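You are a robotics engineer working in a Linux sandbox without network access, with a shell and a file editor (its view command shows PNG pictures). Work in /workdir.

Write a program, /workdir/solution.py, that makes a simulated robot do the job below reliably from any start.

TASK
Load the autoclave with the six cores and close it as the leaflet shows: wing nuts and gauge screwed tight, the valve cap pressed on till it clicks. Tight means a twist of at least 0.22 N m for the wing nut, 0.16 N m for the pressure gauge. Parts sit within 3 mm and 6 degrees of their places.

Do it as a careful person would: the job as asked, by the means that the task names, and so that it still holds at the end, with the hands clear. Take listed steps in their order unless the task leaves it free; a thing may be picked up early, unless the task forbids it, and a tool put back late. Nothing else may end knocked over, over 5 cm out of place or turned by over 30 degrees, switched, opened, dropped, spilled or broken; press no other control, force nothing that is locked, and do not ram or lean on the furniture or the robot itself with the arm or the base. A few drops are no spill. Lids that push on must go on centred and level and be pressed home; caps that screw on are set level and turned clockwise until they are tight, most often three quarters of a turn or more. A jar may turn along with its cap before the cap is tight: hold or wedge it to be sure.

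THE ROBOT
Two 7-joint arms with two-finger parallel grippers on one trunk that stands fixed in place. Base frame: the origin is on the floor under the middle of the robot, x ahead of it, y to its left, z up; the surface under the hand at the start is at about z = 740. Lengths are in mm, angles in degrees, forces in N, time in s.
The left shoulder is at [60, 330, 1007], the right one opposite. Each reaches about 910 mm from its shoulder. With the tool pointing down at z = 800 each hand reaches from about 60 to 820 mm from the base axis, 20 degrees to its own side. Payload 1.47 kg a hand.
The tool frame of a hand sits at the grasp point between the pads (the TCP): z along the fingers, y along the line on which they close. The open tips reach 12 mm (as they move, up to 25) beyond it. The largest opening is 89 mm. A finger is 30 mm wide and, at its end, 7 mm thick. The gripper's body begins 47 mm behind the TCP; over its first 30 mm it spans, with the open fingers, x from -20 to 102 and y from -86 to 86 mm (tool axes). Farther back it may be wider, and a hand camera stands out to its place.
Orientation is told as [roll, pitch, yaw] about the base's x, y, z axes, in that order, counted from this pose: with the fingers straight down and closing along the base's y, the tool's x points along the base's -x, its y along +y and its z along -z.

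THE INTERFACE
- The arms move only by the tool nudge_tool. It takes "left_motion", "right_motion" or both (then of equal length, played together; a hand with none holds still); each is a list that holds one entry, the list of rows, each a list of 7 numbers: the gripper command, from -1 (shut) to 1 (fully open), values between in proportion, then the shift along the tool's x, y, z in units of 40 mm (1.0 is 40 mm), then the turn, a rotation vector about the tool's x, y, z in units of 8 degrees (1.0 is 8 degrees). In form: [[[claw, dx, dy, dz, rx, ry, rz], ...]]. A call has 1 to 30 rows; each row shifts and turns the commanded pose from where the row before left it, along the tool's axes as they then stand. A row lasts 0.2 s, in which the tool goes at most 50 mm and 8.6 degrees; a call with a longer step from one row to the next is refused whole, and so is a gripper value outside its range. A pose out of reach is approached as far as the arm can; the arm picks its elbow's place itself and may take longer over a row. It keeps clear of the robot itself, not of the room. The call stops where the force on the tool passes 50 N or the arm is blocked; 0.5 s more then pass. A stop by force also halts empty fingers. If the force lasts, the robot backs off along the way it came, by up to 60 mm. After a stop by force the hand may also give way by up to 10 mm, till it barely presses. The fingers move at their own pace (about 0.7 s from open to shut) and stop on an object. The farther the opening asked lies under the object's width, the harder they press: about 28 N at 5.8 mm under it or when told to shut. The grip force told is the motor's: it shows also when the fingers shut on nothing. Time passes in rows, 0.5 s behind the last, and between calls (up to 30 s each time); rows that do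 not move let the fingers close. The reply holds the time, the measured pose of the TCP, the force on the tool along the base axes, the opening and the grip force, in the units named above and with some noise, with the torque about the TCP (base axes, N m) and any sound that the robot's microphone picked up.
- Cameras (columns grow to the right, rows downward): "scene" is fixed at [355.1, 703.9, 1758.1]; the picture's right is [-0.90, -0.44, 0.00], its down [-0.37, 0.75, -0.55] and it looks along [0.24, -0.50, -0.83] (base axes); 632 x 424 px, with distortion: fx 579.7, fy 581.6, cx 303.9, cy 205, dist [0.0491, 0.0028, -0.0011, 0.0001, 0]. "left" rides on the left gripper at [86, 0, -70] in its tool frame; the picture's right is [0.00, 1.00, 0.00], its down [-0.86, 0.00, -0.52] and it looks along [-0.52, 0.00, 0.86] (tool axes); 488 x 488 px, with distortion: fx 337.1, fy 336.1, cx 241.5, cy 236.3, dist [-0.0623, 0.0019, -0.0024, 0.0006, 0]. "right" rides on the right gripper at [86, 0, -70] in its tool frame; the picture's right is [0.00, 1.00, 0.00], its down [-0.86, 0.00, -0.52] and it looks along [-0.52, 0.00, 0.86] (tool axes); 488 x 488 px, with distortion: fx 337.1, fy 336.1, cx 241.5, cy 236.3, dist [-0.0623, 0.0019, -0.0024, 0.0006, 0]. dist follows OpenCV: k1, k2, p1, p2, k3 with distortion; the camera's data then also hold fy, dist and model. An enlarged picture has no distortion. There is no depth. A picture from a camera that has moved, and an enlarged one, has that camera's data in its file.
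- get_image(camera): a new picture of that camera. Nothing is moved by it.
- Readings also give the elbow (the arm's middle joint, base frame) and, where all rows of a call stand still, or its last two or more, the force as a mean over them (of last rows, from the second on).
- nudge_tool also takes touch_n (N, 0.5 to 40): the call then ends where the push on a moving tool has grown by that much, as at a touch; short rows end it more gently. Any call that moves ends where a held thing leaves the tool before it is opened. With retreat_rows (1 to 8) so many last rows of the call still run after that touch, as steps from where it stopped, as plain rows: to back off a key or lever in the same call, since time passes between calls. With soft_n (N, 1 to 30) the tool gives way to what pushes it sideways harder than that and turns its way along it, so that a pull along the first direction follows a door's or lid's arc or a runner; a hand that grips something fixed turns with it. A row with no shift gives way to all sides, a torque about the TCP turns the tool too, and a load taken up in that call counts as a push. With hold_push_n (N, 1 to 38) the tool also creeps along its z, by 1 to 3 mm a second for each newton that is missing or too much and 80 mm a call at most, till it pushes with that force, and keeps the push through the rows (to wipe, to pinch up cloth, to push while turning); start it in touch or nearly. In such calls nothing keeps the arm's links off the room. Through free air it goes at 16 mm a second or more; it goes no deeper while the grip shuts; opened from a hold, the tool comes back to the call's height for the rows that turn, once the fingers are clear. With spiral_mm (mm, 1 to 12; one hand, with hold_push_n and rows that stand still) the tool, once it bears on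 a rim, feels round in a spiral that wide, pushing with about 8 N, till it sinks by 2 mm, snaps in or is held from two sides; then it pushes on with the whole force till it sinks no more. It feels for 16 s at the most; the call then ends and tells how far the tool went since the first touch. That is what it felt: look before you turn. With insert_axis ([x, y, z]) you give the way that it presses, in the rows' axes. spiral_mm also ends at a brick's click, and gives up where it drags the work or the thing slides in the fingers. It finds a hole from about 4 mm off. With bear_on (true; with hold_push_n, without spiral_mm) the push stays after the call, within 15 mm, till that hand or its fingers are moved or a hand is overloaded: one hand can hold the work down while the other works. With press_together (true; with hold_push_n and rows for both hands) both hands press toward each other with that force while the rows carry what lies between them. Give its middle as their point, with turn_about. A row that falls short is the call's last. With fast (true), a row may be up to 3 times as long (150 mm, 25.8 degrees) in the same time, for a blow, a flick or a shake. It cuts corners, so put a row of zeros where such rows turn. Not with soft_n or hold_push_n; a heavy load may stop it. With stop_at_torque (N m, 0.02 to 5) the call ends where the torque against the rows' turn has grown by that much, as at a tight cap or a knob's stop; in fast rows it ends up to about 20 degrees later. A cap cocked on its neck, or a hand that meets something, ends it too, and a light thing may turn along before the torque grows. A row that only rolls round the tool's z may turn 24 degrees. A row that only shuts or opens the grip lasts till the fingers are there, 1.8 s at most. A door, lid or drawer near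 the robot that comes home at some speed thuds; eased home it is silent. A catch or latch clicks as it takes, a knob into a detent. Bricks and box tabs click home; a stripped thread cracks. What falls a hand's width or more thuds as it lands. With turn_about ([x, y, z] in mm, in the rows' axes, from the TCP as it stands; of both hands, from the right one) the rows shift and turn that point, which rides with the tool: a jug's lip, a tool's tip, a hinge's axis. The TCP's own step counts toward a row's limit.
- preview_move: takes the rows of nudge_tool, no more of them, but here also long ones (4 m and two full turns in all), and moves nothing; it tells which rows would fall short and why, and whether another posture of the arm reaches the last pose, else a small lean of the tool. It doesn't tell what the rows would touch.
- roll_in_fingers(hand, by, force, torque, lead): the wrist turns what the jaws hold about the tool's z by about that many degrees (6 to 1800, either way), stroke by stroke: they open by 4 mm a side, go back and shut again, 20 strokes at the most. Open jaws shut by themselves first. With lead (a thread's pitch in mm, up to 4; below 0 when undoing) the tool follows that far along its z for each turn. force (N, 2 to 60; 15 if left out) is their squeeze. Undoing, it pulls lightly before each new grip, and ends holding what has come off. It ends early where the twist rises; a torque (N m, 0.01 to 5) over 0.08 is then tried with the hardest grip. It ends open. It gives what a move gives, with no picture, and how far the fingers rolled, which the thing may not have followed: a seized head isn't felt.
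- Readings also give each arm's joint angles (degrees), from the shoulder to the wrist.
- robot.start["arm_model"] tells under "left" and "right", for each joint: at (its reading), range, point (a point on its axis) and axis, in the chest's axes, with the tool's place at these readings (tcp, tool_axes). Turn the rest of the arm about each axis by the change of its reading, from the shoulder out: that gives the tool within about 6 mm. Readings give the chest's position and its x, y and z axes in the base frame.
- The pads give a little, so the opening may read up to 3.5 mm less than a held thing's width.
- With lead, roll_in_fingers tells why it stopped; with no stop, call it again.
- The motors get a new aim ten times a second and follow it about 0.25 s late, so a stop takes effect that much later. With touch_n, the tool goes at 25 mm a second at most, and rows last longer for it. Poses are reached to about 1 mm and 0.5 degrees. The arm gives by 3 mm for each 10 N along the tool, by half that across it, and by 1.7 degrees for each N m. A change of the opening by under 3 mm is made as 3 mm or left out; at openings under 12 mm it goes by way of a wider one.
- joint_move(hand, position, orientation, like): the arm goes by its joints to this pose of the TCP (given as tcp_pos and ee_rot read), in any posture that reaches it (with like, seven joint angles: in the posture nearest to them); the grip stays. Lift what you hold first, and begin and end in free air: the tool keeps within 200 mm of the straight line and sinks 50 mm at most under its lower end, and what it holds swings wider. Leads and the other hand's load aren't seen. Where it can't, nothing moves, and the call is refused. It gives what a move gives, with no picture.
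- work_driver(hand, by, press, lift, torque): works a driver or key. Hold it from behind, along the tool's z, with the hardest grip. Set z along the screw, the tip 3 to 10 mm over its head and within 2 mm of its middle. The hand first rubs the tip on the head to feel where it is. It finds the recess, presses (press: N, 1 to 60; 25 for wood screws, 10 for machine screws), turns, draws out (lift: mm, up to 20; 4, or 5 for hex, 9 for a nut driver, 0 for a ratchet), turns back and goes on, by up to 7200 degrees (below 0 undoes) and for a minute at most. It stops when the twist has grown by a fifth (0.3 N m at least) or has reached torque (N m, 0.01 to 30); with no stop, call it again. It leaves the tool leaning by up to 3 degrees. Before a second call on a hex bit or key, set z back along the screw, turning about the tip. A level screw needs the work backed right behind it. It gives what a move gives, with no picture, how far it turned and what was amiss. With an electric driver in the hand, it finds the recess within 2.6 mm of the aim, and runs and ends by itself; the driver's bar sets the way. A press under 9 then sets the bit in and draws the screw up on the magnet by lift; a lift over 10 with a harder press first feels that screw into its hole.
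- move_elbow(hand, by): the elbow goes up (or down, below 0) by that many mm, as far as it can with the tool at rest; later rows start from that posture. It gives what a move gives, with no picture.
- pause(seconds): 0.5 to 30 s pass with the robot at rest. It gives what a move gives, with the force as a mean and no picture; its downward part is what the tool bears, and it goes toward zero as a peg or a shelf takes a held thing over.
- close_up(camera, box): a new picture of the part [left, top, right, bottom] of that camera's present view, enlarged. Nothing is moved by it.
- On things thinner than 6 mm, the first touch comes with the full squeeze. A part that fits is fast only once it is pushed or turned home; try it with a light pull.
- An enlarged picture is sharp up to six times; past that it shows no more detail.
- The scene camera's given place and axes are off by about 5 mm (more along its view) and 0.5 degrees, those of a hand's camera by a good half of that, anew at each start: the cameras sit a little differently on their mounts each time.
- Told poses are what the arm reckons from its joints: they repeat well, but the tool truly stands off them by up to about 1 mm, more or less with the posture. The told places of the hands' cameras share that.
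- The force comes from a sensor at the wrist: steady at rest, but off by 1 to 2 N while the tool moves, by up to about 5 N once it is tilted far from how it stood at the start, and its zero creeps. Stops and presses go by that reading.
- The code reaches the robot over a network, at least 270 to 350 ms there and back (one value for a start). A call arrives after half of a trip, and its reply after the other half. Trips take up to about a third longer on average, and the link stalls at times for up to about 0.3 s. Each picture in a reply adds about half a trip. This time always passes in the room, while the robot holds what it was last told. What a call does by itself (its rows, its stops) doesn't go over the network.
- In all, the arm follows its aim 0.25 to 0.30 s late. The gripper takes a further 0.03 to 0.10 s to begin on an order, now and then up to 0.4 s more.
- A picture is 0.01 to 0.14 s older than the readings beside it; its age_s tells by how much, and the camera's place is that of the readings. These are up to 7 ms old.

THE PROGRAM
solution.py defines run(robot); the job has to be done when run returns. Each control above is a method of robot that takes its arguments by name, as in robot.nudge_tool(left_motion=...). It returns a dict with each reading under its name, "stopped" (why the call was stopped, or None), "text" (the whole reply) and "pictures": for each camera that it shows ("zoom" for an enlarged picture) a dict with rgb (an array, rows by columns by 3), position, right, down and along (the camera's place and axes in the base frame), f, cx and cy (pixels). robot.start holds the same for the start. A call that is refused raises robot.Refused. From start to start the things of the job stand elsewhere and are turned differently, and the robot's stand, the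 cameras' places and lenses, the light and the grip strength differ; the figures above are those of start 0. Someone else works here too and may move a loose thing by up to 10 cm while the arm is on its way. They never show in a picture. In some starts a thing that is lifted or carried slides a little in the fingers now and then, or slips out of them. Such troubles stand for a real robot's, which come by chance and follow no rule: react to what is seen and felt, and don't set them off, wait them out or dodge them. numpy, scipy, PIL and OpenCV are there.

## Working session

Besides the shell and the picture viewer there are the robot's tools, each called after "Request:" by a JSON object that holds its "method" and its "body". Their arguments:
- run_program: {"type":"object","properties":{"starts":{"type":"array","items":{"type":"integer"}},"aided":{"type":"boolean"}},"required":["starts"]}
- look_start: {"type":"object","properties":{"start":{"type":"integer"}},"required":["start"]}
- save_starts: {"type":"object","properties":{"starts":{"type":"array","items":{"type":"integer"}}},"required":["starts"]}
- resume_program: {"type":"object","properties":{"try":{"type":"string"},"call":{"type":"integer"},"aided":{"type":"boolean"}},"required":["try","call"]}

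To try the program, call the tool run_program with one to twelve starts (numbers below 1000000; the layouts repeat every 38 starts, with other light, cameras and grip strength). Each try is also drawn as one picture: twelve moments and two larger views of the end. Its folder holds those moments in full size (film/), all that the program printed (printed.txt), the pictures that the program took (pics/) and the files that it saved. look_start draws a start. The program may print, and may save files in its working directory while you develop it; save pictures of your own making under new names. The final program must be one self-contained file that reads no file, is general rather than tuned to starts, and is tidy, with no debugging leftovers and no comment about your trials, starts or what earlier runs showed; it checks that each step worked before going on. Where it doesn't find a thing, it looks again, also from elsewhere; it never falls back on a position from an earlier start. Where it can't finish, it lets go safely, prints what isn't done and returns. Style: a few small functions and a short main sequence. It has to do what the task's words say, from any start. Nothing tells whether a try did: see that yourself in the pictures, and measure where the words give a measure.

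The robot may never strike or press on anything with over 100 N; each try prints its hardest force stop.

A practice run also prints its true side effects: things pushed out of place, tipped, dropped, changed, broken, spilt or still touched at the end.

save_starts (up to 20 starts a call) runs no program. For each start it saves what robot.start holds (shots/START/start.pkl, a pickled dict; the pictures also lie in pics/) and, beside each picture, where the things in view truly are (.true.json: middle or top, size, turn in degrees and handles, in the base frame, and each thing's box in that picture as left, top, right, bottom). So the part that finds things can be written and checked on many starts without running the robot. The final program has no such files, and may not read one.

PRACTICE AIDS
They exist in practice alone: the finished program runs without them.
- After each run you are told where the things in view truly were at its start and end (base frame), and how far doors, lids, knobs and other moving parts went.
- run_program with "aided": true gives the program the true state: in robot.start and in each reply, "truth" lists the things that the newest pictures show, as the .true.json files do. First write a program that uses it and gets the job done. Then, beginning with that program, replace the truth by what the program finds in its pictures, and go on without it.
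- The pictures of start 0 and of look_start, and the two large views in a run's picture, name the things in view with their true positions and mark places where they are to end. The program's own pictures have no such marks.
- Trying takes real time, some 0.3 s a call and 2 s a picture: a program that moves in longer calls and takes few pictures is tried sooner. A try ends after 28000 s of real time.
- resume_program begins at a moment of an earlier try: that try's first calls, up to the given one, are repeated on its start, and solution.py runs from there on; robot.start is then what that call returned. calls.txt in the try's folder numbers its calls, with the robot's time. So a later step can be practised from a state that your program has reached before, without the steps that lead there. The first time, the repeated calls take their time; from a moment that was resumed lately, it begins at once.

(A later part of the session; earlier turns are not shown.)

```bash
cd /workdir && cat src/d_fit.py src/e_parts.py src/f_room.py
```

```text
# ---------------------------------------------------------------- shapes, and fitting them to pictures

def circle(radius, z, at=(0, 0), count=48):
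    return polar(radius, np.arange(count) * 360 / count, z) + [at[0], at[1], 0]


def lathe(*profile, at=(0, 0), count=48):
    return np.vstack([circle(radius, z, at, count) for radius, z in profile])


def block(xs, ys, zs):
    return np.array(list(product(xs, ys, zs)), float)


class Shape:
    """Convex solids, given by their corners, and closed lines that show on them."""

    def __init__(self, solids, rims=()):
        self.solids, self.rims = list(solids), list(rims)
        self.faces = [np.unique(ConvexHull(solid).equations.round(4), axis=0) for solid in self.solids]
        self.corners = np.vstack(self.solids)
        self.middle = (self.corners.min(0) + self.corners.max(0)) / 2
        self.radius = np.linalg.norm(self.corners - self.middle, axis=1).max()

    def hides(self, eye, points, margin):
        hidden = np.zeros(len(points), bool)
        for faces in self.faces:
            near = faces[:, :3] @ eye + faces[:, 3] - margin
            far = points @ faces[:, :3].T + faces[:, 3] - margin
            cut = near / np.where(np.abs(near - far) < 1e-9, 1e-9, near - far)
            enters = np.where((near > 0) & (far <= 0), cut, 0).max(1)
            leaves = np.where((near <= 0) & (far > 0), cut, 1).min(1)
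            hidden |= ~((near > 0) & (far > 0)).any(1) & (enters < leaves)
        return hidden

    def outline(self, view, frame):
        """Visible edge points in the shape's own axes, and the edges' normals in the picture."""
        loops = [solid[cv2.convexHull(view.project(apply(frame, solid)).astype(np.float32), returnPoints=False)[:, 0]]
                 for solid in self.solids] + self.rims
        points, normals = [], []
        for loop in loops:
            loop = np.vstack([loop, loop[:1]])
            steps = np.diff(view.project(apply(frame, loop)), axis=0)
            lengths = np.linalg.norm(steps, axis=1) + 1e-9
            run = np.append(0, np.cumsum(lengths))
            marks = np.arange(2, run[-1], max(4, run[-1] / 250))
            index = np.searchsorted(run, marks) - 1
            points.append(loop[index] + np.diff(loop, axis=0)[index] * ((marks - run[index]) / lengths[index])[:, None])
            normals.append(steps[index, ::-1] * [1, -1] / lengths[index, None])
        points, normals = np.vstack(points), np.vstack(normals)
        placed = apply(frame, points)
        pixels = view.project(placed)
        shown = ((pixels > 3) & (pixels < np.array(view.rgb.shape[1::-1]) - 4)).all(1)
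        for shape, where, margin in [(self, frame, -0.15)] + [(*blocker, 0.8) for blocker in view.blockers]:
            back = inverse(where)
            shown &= ~shape.hides(apply(back, view.camera[:3, 3]), apply(back, placed), margin)
        return points[shown], normals[shown]


def nearest_edges(image, pixels, normals, reach):
    """Offset along each normal of the best edge within reach, and whether there is one."""
    offsets = np.arange(-np.ceil(reach) - 1, np.ceil(reach) + 1.1, 0.5)
    grid = (pixels[:, None] + offsets[:, None] * normals[:, None]).astype(np.float32)
    profile = cv2.remap(image, grid[..., 0], grid[..., 1], cv2.INTER_LINEAR, borderMode=cv2.BORDER_REPLICATE)
    slope = np.linalg.norm(np.atleast_3d(profile[:, 2:] - profile[:, :-2]), axis=2)
    before, here, after = slope[:, :-2], slope[:, 1:-1], slope[:, 2:]
    peaks = here * (here > before) * (here >= after) * (here > 2.5) * np.exp(-(offsets[2:-2] / reach) ** 2)
    best = np.arange(len(pixels)), peaks.argmax(1)
    bend = np.minimum(before[best] - 2 * here[best] + after[best], -1e-6)
    return offsets[2:-2][best[1]] + 0.25 * (before[best] - after[best]) / bend, peaks[best] > 0


def nudged(frame, change, centre=np.zeros(3), axes=np.eye(3)):
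    """The frame shifted, and turned about one of its points, along the given axes."""
    point = apply(frame, centre)
    return pose(point + axes @ change[:3], turn(axes @ change[3:6])) @ pose(-point) @ frame


def fit(views, shape, frame, spread, reach=3.0, axes=np.eye(3), arm=None):
    """Moves the shape onto the edges in the views; with an arm, that hand's camera mount is fitted too.

    Spread is how far the pose may be off (x, y, z and turns about them), reach how far edges are sought, in mm.
    Returns the pose and the share of the outline that lies on edges.
    """
    spread = np.array(list(spread) + [3, 3, 3, 0.3, 0.3, 0.3] * (arm is not None), float)
    change, share = np.zeros(len(spread)), 0.0

    def place(values):
        if arm:
            arm.mount = pose(values[6:9], turn(values[9:]))
        return nudged(frame, values, shape.middle, axes)

    for scope in np.geomspace(reach, 0.3, 9):
        where, found, total = place(change), [], 0
        for view in views:
            points, normals = shape.outline(view, where)
            total += len(points)
            if len(points):
                scale = view.scale(apply(where, shape.middle))
                pixels = view.project(apply(where, points))
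                offset, seen = nearest_edges(view.rgb, pixels, normals, max(2, scope * scale))
                goal = (pixels * normals).sum(1) + offset
                found.append((view, points[seen], normals[seen], goal[seen], max(0.7, 0.12 * scale, scope * scale / 3)))
        if total < 20:
            return frame, 0.0

        def misses(values):
            where = place(values)
            return np.concatenate([((view.project(apply(where, points)) * normals).sum(1) - goal) / width
                                   for view, points, normals, goal, width in found])

        miss = misses(change)
        slopes = np.column_stack([(misses(change + step) - miss) / 0.01 for step in 0.01 * np.eye(len(change))])
        for _ in range(3):
            weighted = slopes.T * (0.25 / (1 + miss ** 2))
            step = np.linalg.solve(weighted @ slopes + np.diag(spread ** -2), -weighted @ miss - change / spread ** 2)
            change, miss = change + step, miss + slopes @ step
        share = np.sum(np.abs(miss) < 1.5) / total
    return place(change), share


def match(view, kind, point, reach):
    """Resting poses of a kind within reach of the point, each with how well it suits the colours, the best first."""
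    cell, size = 1 + (reach > 150 or kind.shape.radius > 50), kind.shape.radius
    half, eye = int((1.2 * size + 12) / cell), view.camera[:3, 3]
    span, middle = half + reach // cell, np.append(point[:2], TABLE + kind.level)
    seen = {colour: view.plan(colour, middle - [span * cell, span * cell, 0], (2 * span + 1,) * 2, cell)
            for colour in set(kind.colours)}
    found = []
    for rest in kind.rests[::3 if reach > 150 and len(kind.rests) > 12 else 1]:
        frame = pose(np.append(point[:2] - apply(rest, kind.shape.middle)[:2], TABLE)) @ rest
        layers = sorted(zip([apply(frame, solid) for solid in kind.shape.solids], kind.colours), key=lambda layer: layer[0][:, 2].max())
        stencil = np.full((2 * half + 1,) * 2, BARE, np.uint8)
        for corners, colour in layers + [(apply(frame, hole), BARE) for hole in kind.holes]:
            fill(stencil, (eye + (corners - eye) * (middle[2] - eye[2]) / (corners[:, 2:] - eye[2]) - middle) / cell + half, colour)
        score = weights = 0
        for colour, image in seen.items():
            inside = (stencil == colour).astype(np.float32)
            if inside.sum() * cell ** 2 > 40:
                band = cv2.dilate(inside, disc(6 / cell)) - inside
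                weight = inside.sum() ** 0.5
                score = score + weight * cv2.matchTemplate(image, inside / inside.sum() - band / band.sum(), cv2.TM_CCORR)
                weights += weight
        score /= weights
        for peak in np.argwhere((score > 0.3) & (score == cv2.dilate(score, disc(14 / cell)))):
            found.append((score[tuple(peak)], pose([*(peak * cell - reach // cell * cell), 0]) @ frame))
    return sorted(found, key=lambda entry: -entry[0])


# ---------------------------------------------------------------- the parts; each stands on z = 0 as it is to be fitted

STUDS = [polar(66, 45 + 90 * k) for k in range(4)]
RINGS = [polar(28.1, 120 * k) for k in range(3)]
VALVE = polar(36, 0)
WING = [(6.5, 2.2), (12, 2.8), (18.9, 12), (18.9, 18.8), (17.3, 21.5), (12, 21.9), (10.4, 20.3), (6.5, 12)]
ROUND = range(0, 360, 15)


def fingers(width):
    half, tip = width / 2, tip_reach(width)
    solids = [block((-15, 15), (half, half + 7), (tip - 41, tip)),
              block((-8.5, 8.5), (half, half + 13.5), (tip - 41, tip - 9.5)),
              np.vstack([block((-14, 14), (half, half + 24), [tip - 41]), block((-14, 14), (0, half + 52), [tip - 70])])]
    return Shape(solids + [solid * [1, -1, 1] for solid in solids])


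def ring_lines(z, places=RINGS):
    return [circle(radius, z + rise, at) for at in places for radius, rise in ((15, 3.2), (15.8, 3.9), (16.6, 3.9), (17.4, 3.2))]


def standing(period=1, step=15):
    return [spin(yaw) for yaw in range(0, period, step)]


def lying(height, period=360, step=15):
    return [spin(yaw) @ pose([0, 0, height], turn([90, 0, 0])) for yaw in range(0, period, step)]


class Grip:
    """Ways to hold a part such that the jaws close on a line of it, as tool poses in the part's axes."""

    def __init__(self, line, width, yaws, tilts, shifts, depths, axes=np.eye(3)):
        self.line, self.width = np.linspace(*np.array(line, float), 25), width
        self.tools = np.array([pose(self.line[12], axes @ pointing(yaw, tilt)) @ pose([shift, 0, depth - tip_reach(width)])
                               for yaw, tilt, shift, depth in product(yaws, tilts, shifts, depths)])

    def bite(self, tools):
        """The share of the line that lies well between the pads."""
        local = (self.line - tools[:, None, :3, 3]) @ tools[:, :3, :3]
        inside = (np.abs(local[..., 0]) < 13) & (local[..., 2] < tip_reach(self.width) - 1)
        return inside.mean(1)


class Kind:
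    """A sort of part: its shape and colours, how it may lie about, and how it may be held.

    The hand may have to let it go as much as drop over its seat; a touch less than slack over the seat means that it is in.
    """

    def __init__(self, name, shape, colours, level, rests, turns, grips, holes=(), drop=2.5, slack=3):
        self.name, self.shape, self.colours, self.level, self.rests = name, shape, colours, level, rests
        self.turns, self.round = np.array([spin(yaw) for yaw in turns]), turns is ROUND
        self.grips, self.holes, self.drop, self.slack = grips, holes, drop, slack


def axis(top, bottom, at=(0, 0)):
    return [(*at, top), (*at, bottom)]


POT = Shape([lathe((78, -12), (78, -0.5), (77.5, 0), count=96)]
            + [lathe((3.8, 0), (3.8, 32.2), (2.9, 33.4), at=at, count=16) for at in STUDS],
            [circle(77.75, -0.2, count=96), circle(48.2, 3, count=96)] + [circle(2.9, 33.4, at, 16) for at in STUDS])
WALL = Shape([np.vstack([polar(radius, [15 * k, 15 * k + 15], z) for radius in radii for z in (-100, top)])
              for k in range(24) for radii, top in (((48.4, 51), 3), ((51, 78), 0))] + POT.solids[1:])
FOOT = Shape([block((-85, 85), (-85, 85), (-100, -84)), block((-10, 16), (-110, 110), (-100, -91)),
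              block((85, 500), (-59, -43), (-100, -82)), lathe((49, -100), (49, -80))])

RING = Shape([lathe((17.4, 0), (17.4, 3.2))], ring_lines(0, [(0, 0)]))

FLANGE = Kind("pot", Shape(POT.solids[:1]), [GREY], 100, [pose([0, 0, 100])], [0], [])
LEANS = (-20, -10, 0, 10, 20, 30)
ASKEW = tuple(side * tilt for side in (-1, 1) for tilt in (32, 45, 55, 70, 90, 110, 125, 140))
CARRIER = Kind("carrier", Shape([lathe((46.6, 0), (46.6, 4), count=72), lathe((7, 4), (7, 33.6), (6.5, 34.1), count=24),
                                 lathe((4, 34), (4, 76.6), (2.5, 78.1), count=16)], ring_lines(4) + [circle(2.5, 78.1, count=16)]),
               [GREY] * 3, 4, standing(120), (0, 120, 240), [Grip(axis(76, 50), 8, range(0, 120, 15), LEANS, [0], [10])],
               slack=9)
SHELF = Kind("shelf", Shape([lathe((46.6, 0), (46.6, 3), count=72), lathe((7.5, 3), (7.5, 27.2), (7, 28), count=24)],
                            ring_lines(3) + [circle(4.7, 28, count=24)]),
             [BRASS] * 2, 3, standing(120), (0, 120, 240), [Grip(axis(28, 12), 15, range(0, 120, 15), LEANS, [0], [6])],
             slack=9)
CORE = Kind("core", Shape([lathe((13, 0), (14.1, 1.1), (14.1, 22.9), (13, 24))], [circle(13.05, 24), circle(14.1, 22.9)]),
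            [GREY], 14, standing() + lying(14, 180, 30), ROUND,
            [Grip(axis(23.5, 11), 28, [0], (-16, -10, 0, 10, 16, 25), (-11, -6, 0, 6, 11), (0.5, 8)),
             Grip(axis(23.5, 16.5), 28, [0], (-10, -5, 0, 5, 10), (-11.5, -6, 6, 11.5), [0.5]),
             Grip(axis(23, 1), 28, [0], ASKEW, [0], [6])], drop=14, slack=1.8)
SEAL = Kind("seal", Shape([lathe((58, 0), (59, 1), (59, 7), (58, 8), count=96)], [circle(52.3, 8, count=96)]),
            [RED], 5, standing(), ROUND, [Grip(axis(8, 0, (0, 54.3)), 9, (0, 180), (-8, 0, 8), [0], [2.5])],
            holes=[circle(52, 5)], drop=6, slack=6)
LID = Kind("lid", Shape([lathe((60.4, 0), (60.4, 6), count=96), lathe((11, 6), (11, 32), count=24),
                         lathe((5, 32), (5, 39), (3.8, 41), count=16), lathe((7, 6), (7, 11), at=VALVE, count=16),
                         lathe((3, 11), (3, 26), at=VALVE, count=12)]
                        + [lathe((11.5, 0), (11.5, 6), at=at, count=24) for at in STUDS],
                        [circle(4.8, 6, at, 24) for at in STUDS]),
           [GREY] * 3 + [BRASS] * 2 + [GREY] * 4, 6, standing(360, 10), [0], [Grip(axis(32, 12), 22, ROUND, LEANS, [0], [7])], slack=8)
WASHER = Kind("washer", Shape([lathe((9.9, 0), (10.6, 0.7), (10.6, 4.3), (9.9, 5))],
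                              [circle(4.45, 4.3, count=24), circle(5.15, 5, count=24), circle(9.9, 5), circle(10.6, 4.3)]),
              [GREY], 18, [pose([0, 0, 15]), np.eye(4)], ROUND, [Grip(axis(5, -4), 21, [0], (-10, 0, 10, 20), (-6, 0, 6), [5])],
              holes=[circle(4.3, 5)], drop=12, slack=12)
NUT = Kind("wing nut", Shape([lathe((7.4, 0), (8, 0.6), (8, 11.4), (7.4, 12), count=32)]
                             + [np.array([(side * x, y, z) for x, z in WING for y in (-2, 2)]) for side in (-1, 1)]),
           [BRASS] * 3, 9, lying(8) + standing(180), (0, 180),
           [Grip(axis(18.8, 12), 37.8, [90], (-15, 0, 15) + ASKEW, (-11, -7, 0, 7, 11), (4, 9)),
            Grip([(-12, 0, 11), (12, 0, 11)], 22, (0, 180), LEANS[:-1], (-6, 0, 6), [6], turn([90, 0, 0]))], drop=1.5, slack=3.5)
GAUGE = Kind("gauge", Shape([lathe((10, 0), (10.5, 0.5), (10.5, 12.5), (5, 15), count=32), lathe((4.5, 15), (4.5, 22), count=16),
                             apply(pose([0, 0, 46], turn([90, 0, 0])), lathe((23.5, -11), (25, -9.5), (25, 9.5), (23.5, 11)))]),
             [BRASS, BRASS, GREY], 16, lying(11) + standing(180), (0, 180),
             [Grip([(0, -9.5, 46), (0, 9.5, 46)], 50, [90], (-20, 0, 20) + ASKEW, (-6, 0, 6), [10], turn([0, roll, 0]))
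              for roll in (0, -18, 18, -36, 36)], drop=0.5, slack=2.5)
CAP = Kind("valve cap", Shape([lathe((11, 0), (11, 14)), lathe((11, 14), (11, 24), (9, 26))], [circle(9, 26)]),
           [GREY, RED], 20, standing() + lying(11, 360, 30), ROUND,
           [Grip(axis(24, 8), 22, [0], (-30, -20, -10, 0, 10, 20, 30, 45), (-7, 0, 7), (0, 5)), Grip(axis(24, 2), 22, [0], ASKEW, [0], [6])],
           slack=4)
ANY_TURN = np.array(standing(360, 7))
KINDS = [CARRIER, SHELF, CORE, SEAL, LID, WASHER, NUT, GAUGE, CAP]  #D


# ---------------------------------------------------------------- the bench, and keeping clear of what is on it

CORNER, CELLS = np.array([150, -750, TABLE]), (950, 1500)
BOARD, CLUTTER, SKY = TABLE + 8, TABLE + 26, TABLE + 78


def lattice(xs, ys, zs):
    return block(*[np.linspace(*span, int(abs(span[1] - span[0]) / 7) + 2) if np.ndim(span) else [span]
                   for span in (xs, ys, zs)])


def hand_points(*widths):
    """Points on the outside of the hand at these openings, in the tool's axes."""
    parts = [lattice((-22, 22), (0, 52), -47), lattice((22, 102), (0, 24), -55), lattice((-57, -22), (0, 38), -75)]
    for width in widths:
        half, tip = width / 2, tip_reach(width)
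        parts += [lattice((-15, 15), (half, half + 7), (tip - 40, tip)), lattice((-8.5, 8.5), half + 13.5, (tip - 40, tip - 9.5))]
        for back in np.arange(40, 70, 3):
            wide = 12.5 if back < 51 else 6.5
            parts.append(lattice((-wide, wide), half + np.interp(back, [40, 49, 56.5, 65, 70], [14, 25, 33.5, 50, 55]), tip - back))
    return np.vstack(parts + [part * [1, -1, 1] for part in parts] + [lathe(*[(48, z) for z in range(-290, -89, 20)], count=16)])


def heights(things):
    """A map of how high these things stand, a cell to the mm."""
    image = np.full(CELLS, TABLE, np.float32)
    for solid in sorted((apply(frame, solid) for shape, frame in things for solid in shape.solids), key=lambda s: s[:, 2].max()):
        fill(image, solid - CORNER, solid[:, 2].max())
    return image


def clearance(relief):
    """A map of how far it is to the nearest thing that stands on the bench."""
    return cv2.distanceTransform(np.uint8(relief == TABLE), cv2.DIST_L2, 5)


def under(image, points):
    """What a map holds below each point."""
    cells = np.clip(np.round(points[..., :2] - CORNER[:2]).astype(int), 0, np.array(CELLS) - 1)
    return image[cells[..., 0], cells[..., 1]]


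def gaps(relief, frames, points):
    """For each pose, how far the points could still sink."""
    frames = np.reshape(frames, (-1, 4, 4))
    placed = points @ frames[:, :3, :3].transpose(0, 2, 1) + frames[:, None, :3, 3]
    return (placed[..., 2] - under(relief, placed)).min(1)


class Bench:
    """What is known of the bench: the pot, what is fitted to it, and where other things lie."""

    def __init__(self, robot):
        self.robot, self.arms = robot, [Arm(robot, "left"), Arm(robot, "right")]
        self.pot, self.fitted, self.working = None, [], self.arms[1]
        self.dice, self.doubt, self.relays, self.near = np.random.default_rng(0), 0, 0, None
        self.forget()

    def forget(self):
        self.views, self.spent, self.ground = [], [], np.full(CELLS, CLUTTER, np.float32)
        self.bulky = np.zeros(CELLS, bool)

    def things(self):
        if self.pot is None:
            return []
        return [(WALL, self.pot), (FOOT, self.pot)] + [(shape, self.pot @ frame) for shape, frame in self.fitted]

    def note(self, view):
        """Marks what a view shows to be bare bench or board. What is left in large patches is leaflet, wall or floor."""
        self.ground[(view.plan(WOOD, CORNER, CELLS) > 0.6) & (self.ground > BOARD)] = BOARD
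        self.ground[view.plan(BARE, CORNER, CELLS) > 0.6] = TABLE
        covered = np.uint8((self.ground > BOARD) & (heights(self.things()) == TABLE))
        covered = cv2.morphologyEx(covered, cv2.MORPH_CLOSE, np.ones((9, 9)))
        dense = cv2.blur(np.float32(covered), (260, 100)) > 0.88
        self.bulky = (cv2.dilate(np.uint8(dense), np.ones((100, 260))) & covered) > 0

    def relief(self, margin, floor=TABLE, without=None):
        """How high things stand, grown sideways by a margin. The leaflet and the wall rise steeply behind the pot."""
        ground = self.ground.copy()
        if without:
            own = cv2.dilate(heights([without]), disc(5)) > TABLE
            ground[own & (ground > BOARD)] = TABLE if apply(without[1], without[0].corners)[:, 2].min() < TABLE + 5 else BOARD
        ground = cv2.morphologyEx(ground, cv2.MORPH_OPEN, disc(2))
        behind = int(self.pot[0, 3] + 150 - CORNER[0])
        ground[behind:] = np.maximum(ground[behind:], TABLE + 1.5 * np.cumsum((self.bulky & (ground > BOARD))[behind:], axis=0))
        return np.maximum(floor, cv2.dilate(np.maximum(ground, heights(self.things())), disc(margin)))

    def nearest(self, point):
        return min(self.arms, key=lambda arm: np.linalg.norm(arm.shoulder - point))

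    def use(self, arm):
        """Parks the other arm, if it was at work."""
        other, self.working = self.working, arm
        if other is not arm:
            other.park()


def glide(bench, arm, goal, load=np.zeros((0, 3))):
    """Takes the hand, with the points of its load, over everything to the goal or to just above it."""
    bench.use(arm)
    arm.unwind()
    relief = bench.relief(14, SKY)
    points = np.vstack([hand_points(*np.linspace(0, max(arm.opening, arm.width), 3)), load])
    path = arm.arc(goal)
    for _ in range(8):
        level = path[:, 2, 3] + np.maximum(0, 12 - gaps(relief, path, points))
        level = np.maximum.reduce([level, np.append(level[1:], 0), np.append(0, level[:-1])])
        path[:, 2, 3] = np.minimum(np.maximum.accumulate(level), np.maximum.accumulate(level[::-1])[::-1])
        far = np.flatnonzero(arm.solve(path)[1][1:-1] < -20) + 1
        if not len(far):
            break
        path[far, :2, 3] += 0.015 * (arm.shoulder[:2] - path[far, :2, 3])
    last = raised(goal, max(0, 12 - gaps(relief, goal, points)[0]))
    if arm.move(*path, last, step=45, twist=8.4):
        show(arm, f"BLOCKED {arm.joints}")  #D
        raise Trouble("the hand's move was cut short")
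```

```bash
cd /workdir && cat src/g_find.py src/h_handle.py
```

```text
# ---------------------------------------------------------------- looking

def middle(kind, frame):
    return apply(frame, kind.shape.middle)


def choose_view(bench, arm, point, distance, wrists, tilt, leans=(0, 12, -12, 25, -25, 38)):
    """The first viewpoint, by lean and wrist angle, that the arm reaches and from which nothing hides the point."""
    frames = np.array([viewpoint(arm, point, distance + extra, wrist, tilt, lean)
                       for extra in (0, 50) for lean in leans for wrist in wrists])
    merit = np.minimum(arm.solve(frames)[1], 3) - 0.01 * np.arange(len(frames))
    if bench.pot is not None:
        merit += np.minimum(0, gaps(bench.relief(14, SKY), frames, hand_points(89)) - 12) / 3
        eyes, around = (frames @ CAMERA)[:, :3, 3], circle(12, 4, count=12) + point
        for shape, frame in bench.things():
            merit -= [20 * shape.hides(apply(inverse(frame), eye), apply(inverse(frame), around), 0).mean() for eye in eyes]
    return frames[merit.argmax()]


def watch(bench, arm, point, distance, radius=None, wrists=(180, 130, 230, 85, 275), tilt=31, **options):
    """Takes the open hand to a viewpoint and returns the view; with the usual tilt it looks straight down."""
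    arm.opening = 89
    glide(bench, arm, choose_view(bench, arm, point, distance, wrists, tilt, **options))
    arm.move(rest=1)
    return snap(arm, point, radius, bench.things())


def look_from_afar(bench, arm, frame, point=None, radius=None):
    """The view from a pose high over the bench, in a list that is empty if the arm can't go there."""
    bench.use(arm)
    if not arm.travel(frame):
        return []
    arm.grip(89)
    return [snap(arm, point, radius, bench.things())]


def survey(bench, wander=0):
    """Looks down on the whole bench anew, from places that lie up to so far off the usual ones."""
    views = []
    for arm in bench.arms:
        for x, y in ((400, 430), (640, 450), (800, 200), (600, 130), (410, 130)):
            point = np.array([x, y * np.sign(arm.shoulder[1]), TABLE]) + polar(wander, bench.dice.uniform(0, 360))
            views += look_from_afar(bench, arm, choose_view(bench, arm, point, 380, (180, 130, 230), 31))
    bench.forget()
    bench.views = views
    for view in views:
        bench.note(view)


def find_pot(bench):
    """Finds the pot, and fits each camera's mount by looking at it from all round."""
    for attempt in range(3):
        survey(bench, 50 * attempt)
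        matches = sorted([(score, frame, view) for view in bench.views for score, frame in match(view, FLANGE, view.camera[:3, 3], 200)],
                         key=lambda entry: -entry[0])
        fits = [fit([view], POT, frame, (10, 10, 0.1, 0.1, 0.1, 5), 15) for _, frame, view in matches[:10]]
        pot, share = max(fits, key=lambda entry: entry[1], default=(None, 0))
        log("pot", share, pot is not None and desc(pot))  #D
        if share > 0.5:
            break
    else:
        raise Lost("the pot is not to be seen")
    for arm in bench.arms[::-1]:
        views = []
        for distance, wrist, tilt in ((250, 70, 19), (230, 120, 0), (220, 180, 40), (300, 180, 12), (230, 240, 0), (250, 290, 19)):
            frame = choose_view(bench, arm, pot[:3, 3], distance, [wrist], tilt)
            views += look_from_afar(bench, arm, frame, pot[:3, 3], 120)
        pot, share = fit(views, POT, pot, (5, 5, 0.01, 0.05, 0.05, 5), 8, arm=arm)
        log("calibrated", arm.name, desc(pot), share, desc(arm.mount))  #D
    bench.pot = pot


def guesses(bench, kind):
    """Where the survey shows something like this kind of part, the likeliest place first."""
    matches = [(score, middle(kind, frame)) for view in bench.views for score, frame in match(view, kind, view.camera[:3, 3], 290)]
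    taken = heights(bench.things()) > TABLE + 40
    points, known = [], [point for owner, point in bench.spent if owner in (kind, None)]
    for score, point in sorted(matches, key=lambda entry: 0.4 * under(bench.bulky, entry[1]) - entry[0]):
        near = np.linalg.norm((point - bench.nearest(point).shoulder)[:2]) < 900 and abs(point[1]) < 660
        if near and not under(taken, point) and all(np.linalg.norm((point - other)[:2]) > 25 + kind.shape.radius / 2 for other in known + points):
            points.append(point)
    return points


def best_fit(views, kind, frames, enough):
    """The best fit from these resting poses, unless a clearly better one has the part tipped or propped up."""
    def level(starts):
        return max((fit(views, kind.shape, start, (3, 3, 3, 0.3, 0.3, 12), 5) for start in starts), key=lambda entry: entry[1])

    frame, share = level(frames)
    if not kind.round:
        frame, share = level([nudged(frame, [0, 0, 0, 0, 0, by], kind.shape.middle) for by in (0, -4, 4, -8, 8)])
    if share > enough:
        return frame, share
    changes = [np.zeros(6), *(15 * np.eye(6)[3:5]), *(-15 * np.eye(6)[3:5]), 8 * np.eye(6)[2]]
    fits = [fit(views, kind.shape, nudged(start, change, kind.shape.middle), (3, 3, 4, 12, 12, 12), 5)
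            for start in frames[:2] + [frame] for change in changes]
    log("    level", desc(frame), share, "loose", [round(float(x[1]), 2) for x in fits])  #D
    return max([(frame, share)] + [entry for entry in fits if entry[1] > share + 0.08], key=lambda entry: entry[1])


def inspect(bench, kind, point):
    """Looks closely for a part round the point; returns its pose, or None."""
    for _ in range(2):
        arm = bench.nearest(point)
        above = watch(bench, arm, np.append(point[:2], TABLE), 240)
        bench.note(above)
        matches = [(score - np.linalg.norm((middle(kind, frame) - point)[:2]) / 600 - 0.3 * under(bench.bulky, middle(kind, frame)), frame)
                   for score, frame in match(above, kind, point, 120)]
        score, frame = max(matches, key=lambda entry: entry[0], default=(0, None))
        log("inspect", kind.name, point, "score", round(score, 2), frame is not None and desc(frame))  #D
        if score < 0.25:
            drawn(above, name="none_" + kind.name)  #D
            return None
        point, before = middle(kind, frame), point
        if np.linalg.norm((point - before)[:2]) < 50:
            break
    frames = [frame for _, frame in sorted(matches, key=lambda entry: -entry[0]) if np.linalg.norm(middle(kind, frame) - point) < 20]
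    views = [above, watch(bench, arm, point, 170 + kind.shape.radius, kind.shape.radius + 25, (120, 240, 180, 80, 280), -4)]
    frame, share = best_fit(views, kind, frames[:8], 0.8)
    log("  fit", desc(frame), round(share, 2))  #D
    drawn(views[1], (kind.shape, frame), name="look_" + kind.name)  #D
    return frame if share > 0.45 else None


def find(bench, kind, near=None):
    """The pose of a loose part of this kind. It is sought near the given point first."""
    for attempt in range(4):
        if attempt:
            survey(bench, 40 * attempt)
        for point in [near] * (near is not None and attempt == 0) + guesses(bench, kind)[:3 + attempt]:
            frame = inspect(bench, kind, point)
            if frame is not None:
                return frame
            bench.spent.append((kind, point))
    raise Lost(f"no loose {kind.name} is to be seen")


def refit_pot(bench, arm, *blockers):
    """Sees where exactly the pot stands, as reckoned from the arm's present posture."""
    view = snap(arm, bench.pot[:3, 3], 100, list(blockers) + bench.things()[2:])
    pot, share = fit([view], POT, bench.pot, (1, 1, 0.3, 0.05, 0.05, 0.3), 2.5)
    log("  pot", desc(pot), round(share, 2))  #D
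    if share > 0.35:
        bench.pot = pot


# ---------------------------------------------------------------- planning

def squared(kind, frame):
    """A part's pose made exactly upright if it nearly is, or with its x axis level if it lies and that makes no odds."""
    roll = wrap(heading(frame[2]) + 90, 180)
    if slant(frame) < 5:
        return pose(frame[:3, 3]) @ spin(heading(frame[:3, 0]))
    if slant(frame) > 45 and (kind.round or abs(roll) < 9):
        return frame @ spin(roll)
    return frame


def strain(arm, tools, usable):
    """How awkward the usable poses are for the arm; infinite for the rest and for those out of reach."""
    ease, usable = np.full(len(tools), -99.0), usable & (tools[:, 2, 2] < -0.45)
    if usable.any():
        ease[usable] = arm.solve(tools[usable])[1]
    return np.where(ease < -24, np.inf, np.maximum(0, 15 - ease) / 20) + 2 * (1 + tools[:, 2, 2])


def lifted(tools, by):
    return tools + np.multiply.outer(by, pose(UP) - np.eye(4))


def grasps(bench, kind, frame, tight, wide):
    """For each arm and way to hold the part, the best pose to take it from: cost, arm, grip and tool pose."""
    found = []
    for grip in kind.grips:
        parts = np.tile(squared(kind, frame) @ kind.turns, (len(grip.tools), 1, 1))
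        tools, hand = parts @ np.repeat(grip.tools, len(kind.turns), axis=0), hand_points(grip.width, grip.width + 12)
        tools = lifted(tools, np.maximum(0, 1.5 - gaps(tight, tools, hand)))
        bite = grip.bite(np.linalg.inv(parts) @ tools)
        cost = 1.5 * (1 - bite) + 0.5 * (gaps(wide, tools, hand) < 1) + bench.doubt * bench.dice.random(len(tools))
        for arm in bench.arms:
            total = (cost + strain(arm, lifted(tools, 110), bite > 0.35)).reshape(len(grip.tools), -1)
            best = total.argmin(1) + len(kind.turns) * np.arange(len(total))
            found += [(total.flat[i], arm, grip, tools[i], parts[i]) for i in best if np.isfinite(total.flat[i])]
    return sorted(found, key=lambda entry: entry[0])


def landing(reliefs, arm, grip, held, seats, drop):
    """The cost of the best seat for a part so held, that seat, and how far above it the hand may have to let go."""
    tools, hand = seats @ inverse(held), hand_points(grip.width + 4)
    rise, worst = (np.maximum(-3, 1 - gaps(relief, tools, hand)) for relief in reliefs)
    cost = (rise + 3) / 5 + np.minimum(worst - rise, 15) / 25 + strain(arm, lifted(tools, rise), rise < drop)
    return cost.min(), seats[cost.argmin()], rise[cost.argmin()]


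def free_spots(bench, kind, frame, seat):
    """Bare places on the bench from which the arm nearest to the seat takes a part with ease."""
    room = clearance(bench.relief(1, without=(kind.shape, frame)))
    spots = block(range(300, 800, 15), range(-500, 500, 15), [TABLE])
    clear, shoulder = under(room, spots) - kind.shape.radius, bench.nearest(seat[:3, 3]).shoulder
    cost = (np.abs(np.linalg.norm((spots - shoulder)[:, :2], axis=1) - 480) + np.linalg.norm(spots - frame[:3, 3], axis=1) / 3
            - 4 * np.minimum(clear, 55) + 60 * bench.doubt * bench.dice.random(len(spots)))
    chosen = []
    for spot in spots[np.argsort(cost)][clear[np.argsort(cost)] > 15]:
        if len(chosen) < 6 and all(np.linalg.norm(spot - other) > 90 for other in chosen):
            chosen.append(spot)
    return chosen


def plan(bench, kind, frame, seats):
    """Arm, grip, tool pose, the part's pose and its goals: the seats if one grasp serves, else a place on the bench.

    None if no hand can take the part as it lies.
    """
    reliefs = [bench.relief(margin, without=(kind.shape, frame)) for margin in (2, 5)]
    options = grasps(bench, kind, frame, *reliefs)
    spots, shoulder = free_spots(bench, kind, frame, seats[0]), bench.nearest(seats[0, :3, 3]).shoulder
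    limit = 4 + kind.drop / 5 + bench.relays if bench.doubt < 0.8 or bench.relays else 0
    tiers = [(seats, kind.drop, limit)] + [(pose(spot) @ np.array(standing(360, 30)), 3, 4) for spot in spots]
    if slant(frame) > 45:
        height = -apply(lying(0)[0], kind.shape.corners)[:, 2].min()
        tiers += [(np.array([pose(spot) @ spin(heading(spot - shoulder) - 90 + by) @ lying(height)[0] @ spin(side)
                             for by in (-40, 0, 40) for side in (0, 180)]), 3, 4) for spot in spots]
    for goals, drop, limit in tiers + [(goals, drop, np.inf) for goals, drop, _ in tiers]:
        best = limit, None
        for cost, arm, grip, tool, part in options:
            if cost < best[0]:
                cost += landing(reliefs, arm, grip, inverse(tool) @ part, goals, drop)[0]
                best = min(best, (cost, (arm, grip, tool, part, goals)), key=lambda entry: entry[0])
        if best[1]:
            log("plan", kind.name, best[1][0].name, "cost", round(best[0], 2), "of", len(options), "direct" if goals is seats else "relay " + desc(goals[0]), "tool", desc(best[1][2]), "in part", desc(inverse(best[1][3]) @ best[1][2]))  #D
            return best[1]
    return None


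# ---------------------------------------------------------------- handling

SEARCH = [np.zeros(3), *polar(1.3, [0, 180, 60, 240, 120, 300]), *polar(2.6, [30, 210, 90, 270, 150, 330])]


def line_up(arm, tool, tries=2):
    """Brings the hand right over the pose by its readings, from which the aim drifts off."""
    for _ in range(tries):
        log("    off", arm.pose[:3, 3] - tool[:3, 3])  #D
        arm.aim = arm.pose
        arm.move(raised(tool, max(0, arm.pose[2, 3] - tool[2, 3])))
        if apart(arm.pose, tool) < 0.5:
            break
    log("    off end", arm.pose[:3, 3] - tool[:3, 3])  #D


def lower(arm, tool, step=10):
    """Takes the hand straight down to the pose or to a touch; returns how far short it stayed."""
    line_up(arm, tool)
    if arm.pose[2, 3] - tool[2, 3] <= 8 or step <= 2 or not arm.move(raised(tool, 8), step=step, touch_n=5):
        arm.move(tool, step=2, touch_n=5, rest=1)
    log("    miss", arm.pose[:3, 3] - tool[:3, 3])  #D
    return arm.pose[2, 3] - tool[2, 3]


def steer(arm, tool):
    """Edges the hand closely over the pose; the arm sticks and slips round its aim."""
    for _ in range(8):
        log("    steer", arm.pose[:3, 3] - tool[:3, 3])  #D
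        if apart(arm.pose, tool) < 0.35:
            break
        arm.move(pose(0.6 * (tool - arm.pose)[:3, 3]) @ arm.aim, rest=1)


def let_go(arm):
    """Eases off if the hand bears on something, opens the jaws a little and takes the hand straight up."""
    if arm.stopped or arm.pose[2, 3] - arm.aim[2, 3] > 1:
        arm.move(raised(arm.aim, arm.pose[2, 3] - arm.aim[2, 3] + 0.5))
    arm.grip(max(arm.opening, arm.width + 5))
    arm.move(raised(arm.aim, 20), step=5)
    arm.move(raised(arm.aim, 50))


def tips_over(bench, tools, usable):
    """Takes a shut hand to just above the easiest of the usable poses; returns the arm and that pose."""
    costs = np.array([strain(arm, tools, usable) + 0.3 * (arm is not bench.working) for arm in bench.arms])
    if not np.isfinite(costs.min()):
        raise Trouble("no hand gets there")
    side, index = np.unravel_index(costs.argmin(), costs.shape)
    bench.arms[side].opening = 0
    glide(bench, bench.arms[side], tools[index])
    return bench.arms[side], tools[index]


def coax(bench, frame, goal):
    """Slides a core that rides on the rim of its ring into the ring, under the shut finger tips."""
    way, outward = polar(7, heading((goal - frame)[:3, 3])), heading(goal[:3, 3] - bench.pot[:3, 3])
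    tools = np.array([pose(goal[:3, 3] + polar(1.5, outward, 26), pointing(outward + yaw, tilt)) @ pose([0, 0, -tip_reach(0)])
                      for yaw, tilt in ((180, 9), (0, -9))])
    arm, tool = tips_over(bench, pose(-0.4 * way) @ tools, gaps(bench.relief(1), tools, hand_points(0)) > -2)
    for _ in range(3):
        if 1 < lower(arm, raised(tool, -3), step=2) < 10:
            arm.move(pose(way) @ arm.aim, step=0.4, hold_push_n=5, insert_axis=(-arm.aim[2, :3]).tolist())
            show(arm, "  coaxed")  #D
        arm.move(raised(arm.aim, 8), step=4)
    arm.move(raised(arm.aim, 70), step=10)


def drag(bench, kind, frame):
    """Draws a part toward open bench under the edge of the shut finger tips."""
    highest = max((apply(frame, solid) for solid in kind.shape.solids), key=lambda solid: solid[:, 2].max())
    top, hand = np.append(highest.mean(0)[:2], highest[:, 2].max()), hand_points(0)
    relief, room = bench.relief(3, without=(kind.shape, frame)), clearance(bench.relief(1, without=(kind.shape, frame)))
    tools = np.array([pose(top, pointing(yaw, tilt)) @ pose([15 * np.sign(tilt), 0, -tip_reach(0)])
                      for yaw in range(0, 360, 20) for tilt in (-45, -25, 0, 25, 45, 60)])
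    options = []
    for way, arm in product(polar(75, range(0, 360, 20)), bench.arms):
        free = np.all([gaps(relief, pose(share * way) @ tools, hand) > -2 for share in (0, 0.3, 0.6, 1)], axis=0)
        space = np.minimum(under(room, top + np.outer([0.2, 0.5, 1], way)), 90)
        cost = strain(arm, tools, free) + strain(arm, pose(way) @ tools, free) + np.linalg.norm(top + way - arm.shoulder) / 60
        cost += 2 * bench.doubt * bench.dice.random() - space.sum() / 30 + 9 * (space.min() < 8)
        options.append((cost.min(), arm, tools[cost.argmin()], way))
    cost, arm, tool, way = min(options, key=lambda option: option[0])
    log("drag", kind.name, round(cost, 2), arm.name, desc(tool), way)  #D
    if np.isfinite(cost):
        arm.opening = 0
        glide(bench, arm, tool)
        if lower(arm, raised(tool, -6)) < 9:
            show(arm, "  on it")  #D
            arm.move(pose(way) @ arm.aim, step=5, hold_push_n=6, insert_axis=(-arm.aim[2, :3]).tolist())
            show(arm, "  dragged")  #D


def take(bench, kind, frame, seats):
    """Grips the part; returns the arm, the grip, the part's pose in the hand and where it can go."""
    for _ in range(3):
        choice = plan(bench, kind, frame, seats)
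        if choice is None:
            drag(bench, kind, frame)
            raise Trouble(f"the {kind.name} lies where no hand can take it")
        arm, grip, tool, part, goals = choice
        arm.opening = grip.width + 12
        glide(bench, arm, tool)
        arm.move(rest=1)
        view = snap(arm, middle(kind, frame), kind.shape.radius + 20, bench.things())
        seen, share = fit([view], kind.shape, frame, (2, 2, 0.3, 0.5, 0.5, 3))
        log("  hover", desc(seen), round(share, 2))  #D
        drawn(view, (kind.shape, seen), name="hover_" + kind.name)  #D
        if share < 0.3:
            raise Trouble(f"the {kind.name} has moved")
        shift, frame = pose(middle(kind, seen) - middle(kind, frame)), seen
        if np.linalg.norm(shift[:3, 3]) < 2.5:
            break
    short = lower(arm, shift @ tool)
    if short > 3:
        show(arm, "  down")  #D
        raise Trouble(f"something is in the way of the {kind.name}")
    if short > 0.6 and not arm.stopped:
        arm.move(raised(arm.aim, -short), touch_n=5)
    arm.grip(0)
    show(arm, "  shut")  #D
    if abs(arm.width - grip.width) > 4:
        raise Trouble(f"the jaws have missed the {kind.name}")
    bench.spent.append((None, middle(kind, frame)))
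    return arm, grip, inverse(arm.pose) @ shift @ part, goals


def in_hand(bench, arm, kind, held):
    """Sees how the part now lies in the hand and, if the pot is in view, where exactly that stands."""
    arm.move(rest=1)
    start = arm.pose @ held
    view = snap(arm, middle(kind, start), kind.shape.radius + 15)
    firm, slid = (max((fit([view], kind.shape, start @ spin(by), spread, reach, arm.pose[:3, :3])
                       for by in ([0] if kind.round else (0, -5, 5, -12, 12))), key=lambda entry: entry[1])
                  for spread, reach in (((1.5, 1, 0.03, 2, 0.1, 6), 3), ((1.5, 1, 3, 2, 6, 6), 6)))
    frame, share = slid if slid[1] > firm[1] + 0.1 else firm
    if kind.round:
        frame = frame @ spin(-heading((inverse(start) @ frame)[:3, 0]))
    log("    firm", desc(inverse(arm.pose) @ firm[0]), round(firm[1], 2), "slid", desc(inverse(arm.pose) @ slid[0]), round(slid[1], 2))  #D
    log("  in hand", desc(held), "->", desc(inverse(arm.pose) @ frame), round(share, 2))  #D
    drawn(view, (kind.shape, frame), name="hand_" + kind.name)  #D
    if share < 0.3 or arm.width < 3:
        raise Trouble(f"the {kind.name} is not in the hand as it should be")
    if apart(frame, bench.pot) < 100:
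        refit_pot(bench, arm, (kind.shape, frame))
    return inverse(arm.pose) @ frame


def deliver(bench, arm, kind, grip, held, goals, drop, slack):
    """Lifts the part and sets it down on the best of the goals, trying round it where it sticks. Returns that goal."""
    if arm.move(raised(arm.aim, 25), step=10):
        raise Trouble(f"the {kind.name} did not come up")
    reliefs, seats = [bench.relief(margin) for margin in (2, 5)], inverse(bench.pot) @ goals
    for _ in range(3):
        _, goal, rise = landing(reliefs, arm, grip, held, bench.pot @ seats, drop + 20)
        glide(bench, arm, goal @ inverse(held), apply(held, kind.shape.corners))
        seat, before, held = inverse(bench.pot) @ goal, held, in_hand(bench, arm, kind, held)
        if np.abs(apply(held, kind.shape.corners) - apply(before, kind.shape.corners)).max() < 3:
            break
    for offset in SEARCH[:3 if kind is CORE else None]:
        goal = bench.pot @ seat
        tool = pose(offset) @ goal @ inverse(held)
        if rise < 3 or lower(arm, raised(tool, rise), step=5) < 2:
            lower(arm, raised(tool, -3), step=2)
        gap = arm.pose[2, 3] - tool[2, 3]
        show(arm, f"  set: rise {rise:.1f} gap {gap:.1f} part {desc(arm.pose @ held)} goal {desc(goal)}")  #D
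        if abs(arm.width - grip.width) > 4:
            raise Trouble(f"the {kind.name} has left the hand")
        if gap < max(1.3 * rise + 1, slack):
            if min(rise, gap) > 3:
                arm.move(raised(arm.aim, 0.8), rest=1)
                steer(arm, raised(tool, gap + 1))
            return goal
        arm.move(raised(arm.aim, 5))
        held = in_hand(bench, arm, kind, held)
    raise Trouble(f"the {kind.name} does not go down")


def carry(bench, kind, frame, seats):
    """Takes the part to a seat, or to a better place on the bench; returns where. In trouble it puts it back."""
    arm, grip, held, goals = take(bench, kind, frame, seats)
    source = arm.pose
    for hand in bench.arms:
        hand.heard = ""
    try:
        goal = deliver(bench, arm, kind, grip, held, goals, *((kind.drop, kind.slack) if goals is seats else (3, 4)))
    except Trouble:
        arm.move(rest=3)
        if arm.width > 3:
            glide(bench, arm, source, apply(held, kind.shape.corners))
            lower(arm, source, step=2)
        raise
    let_go(arm)
    bench.relays += goals is not seats
    return goal, goals is seats
```

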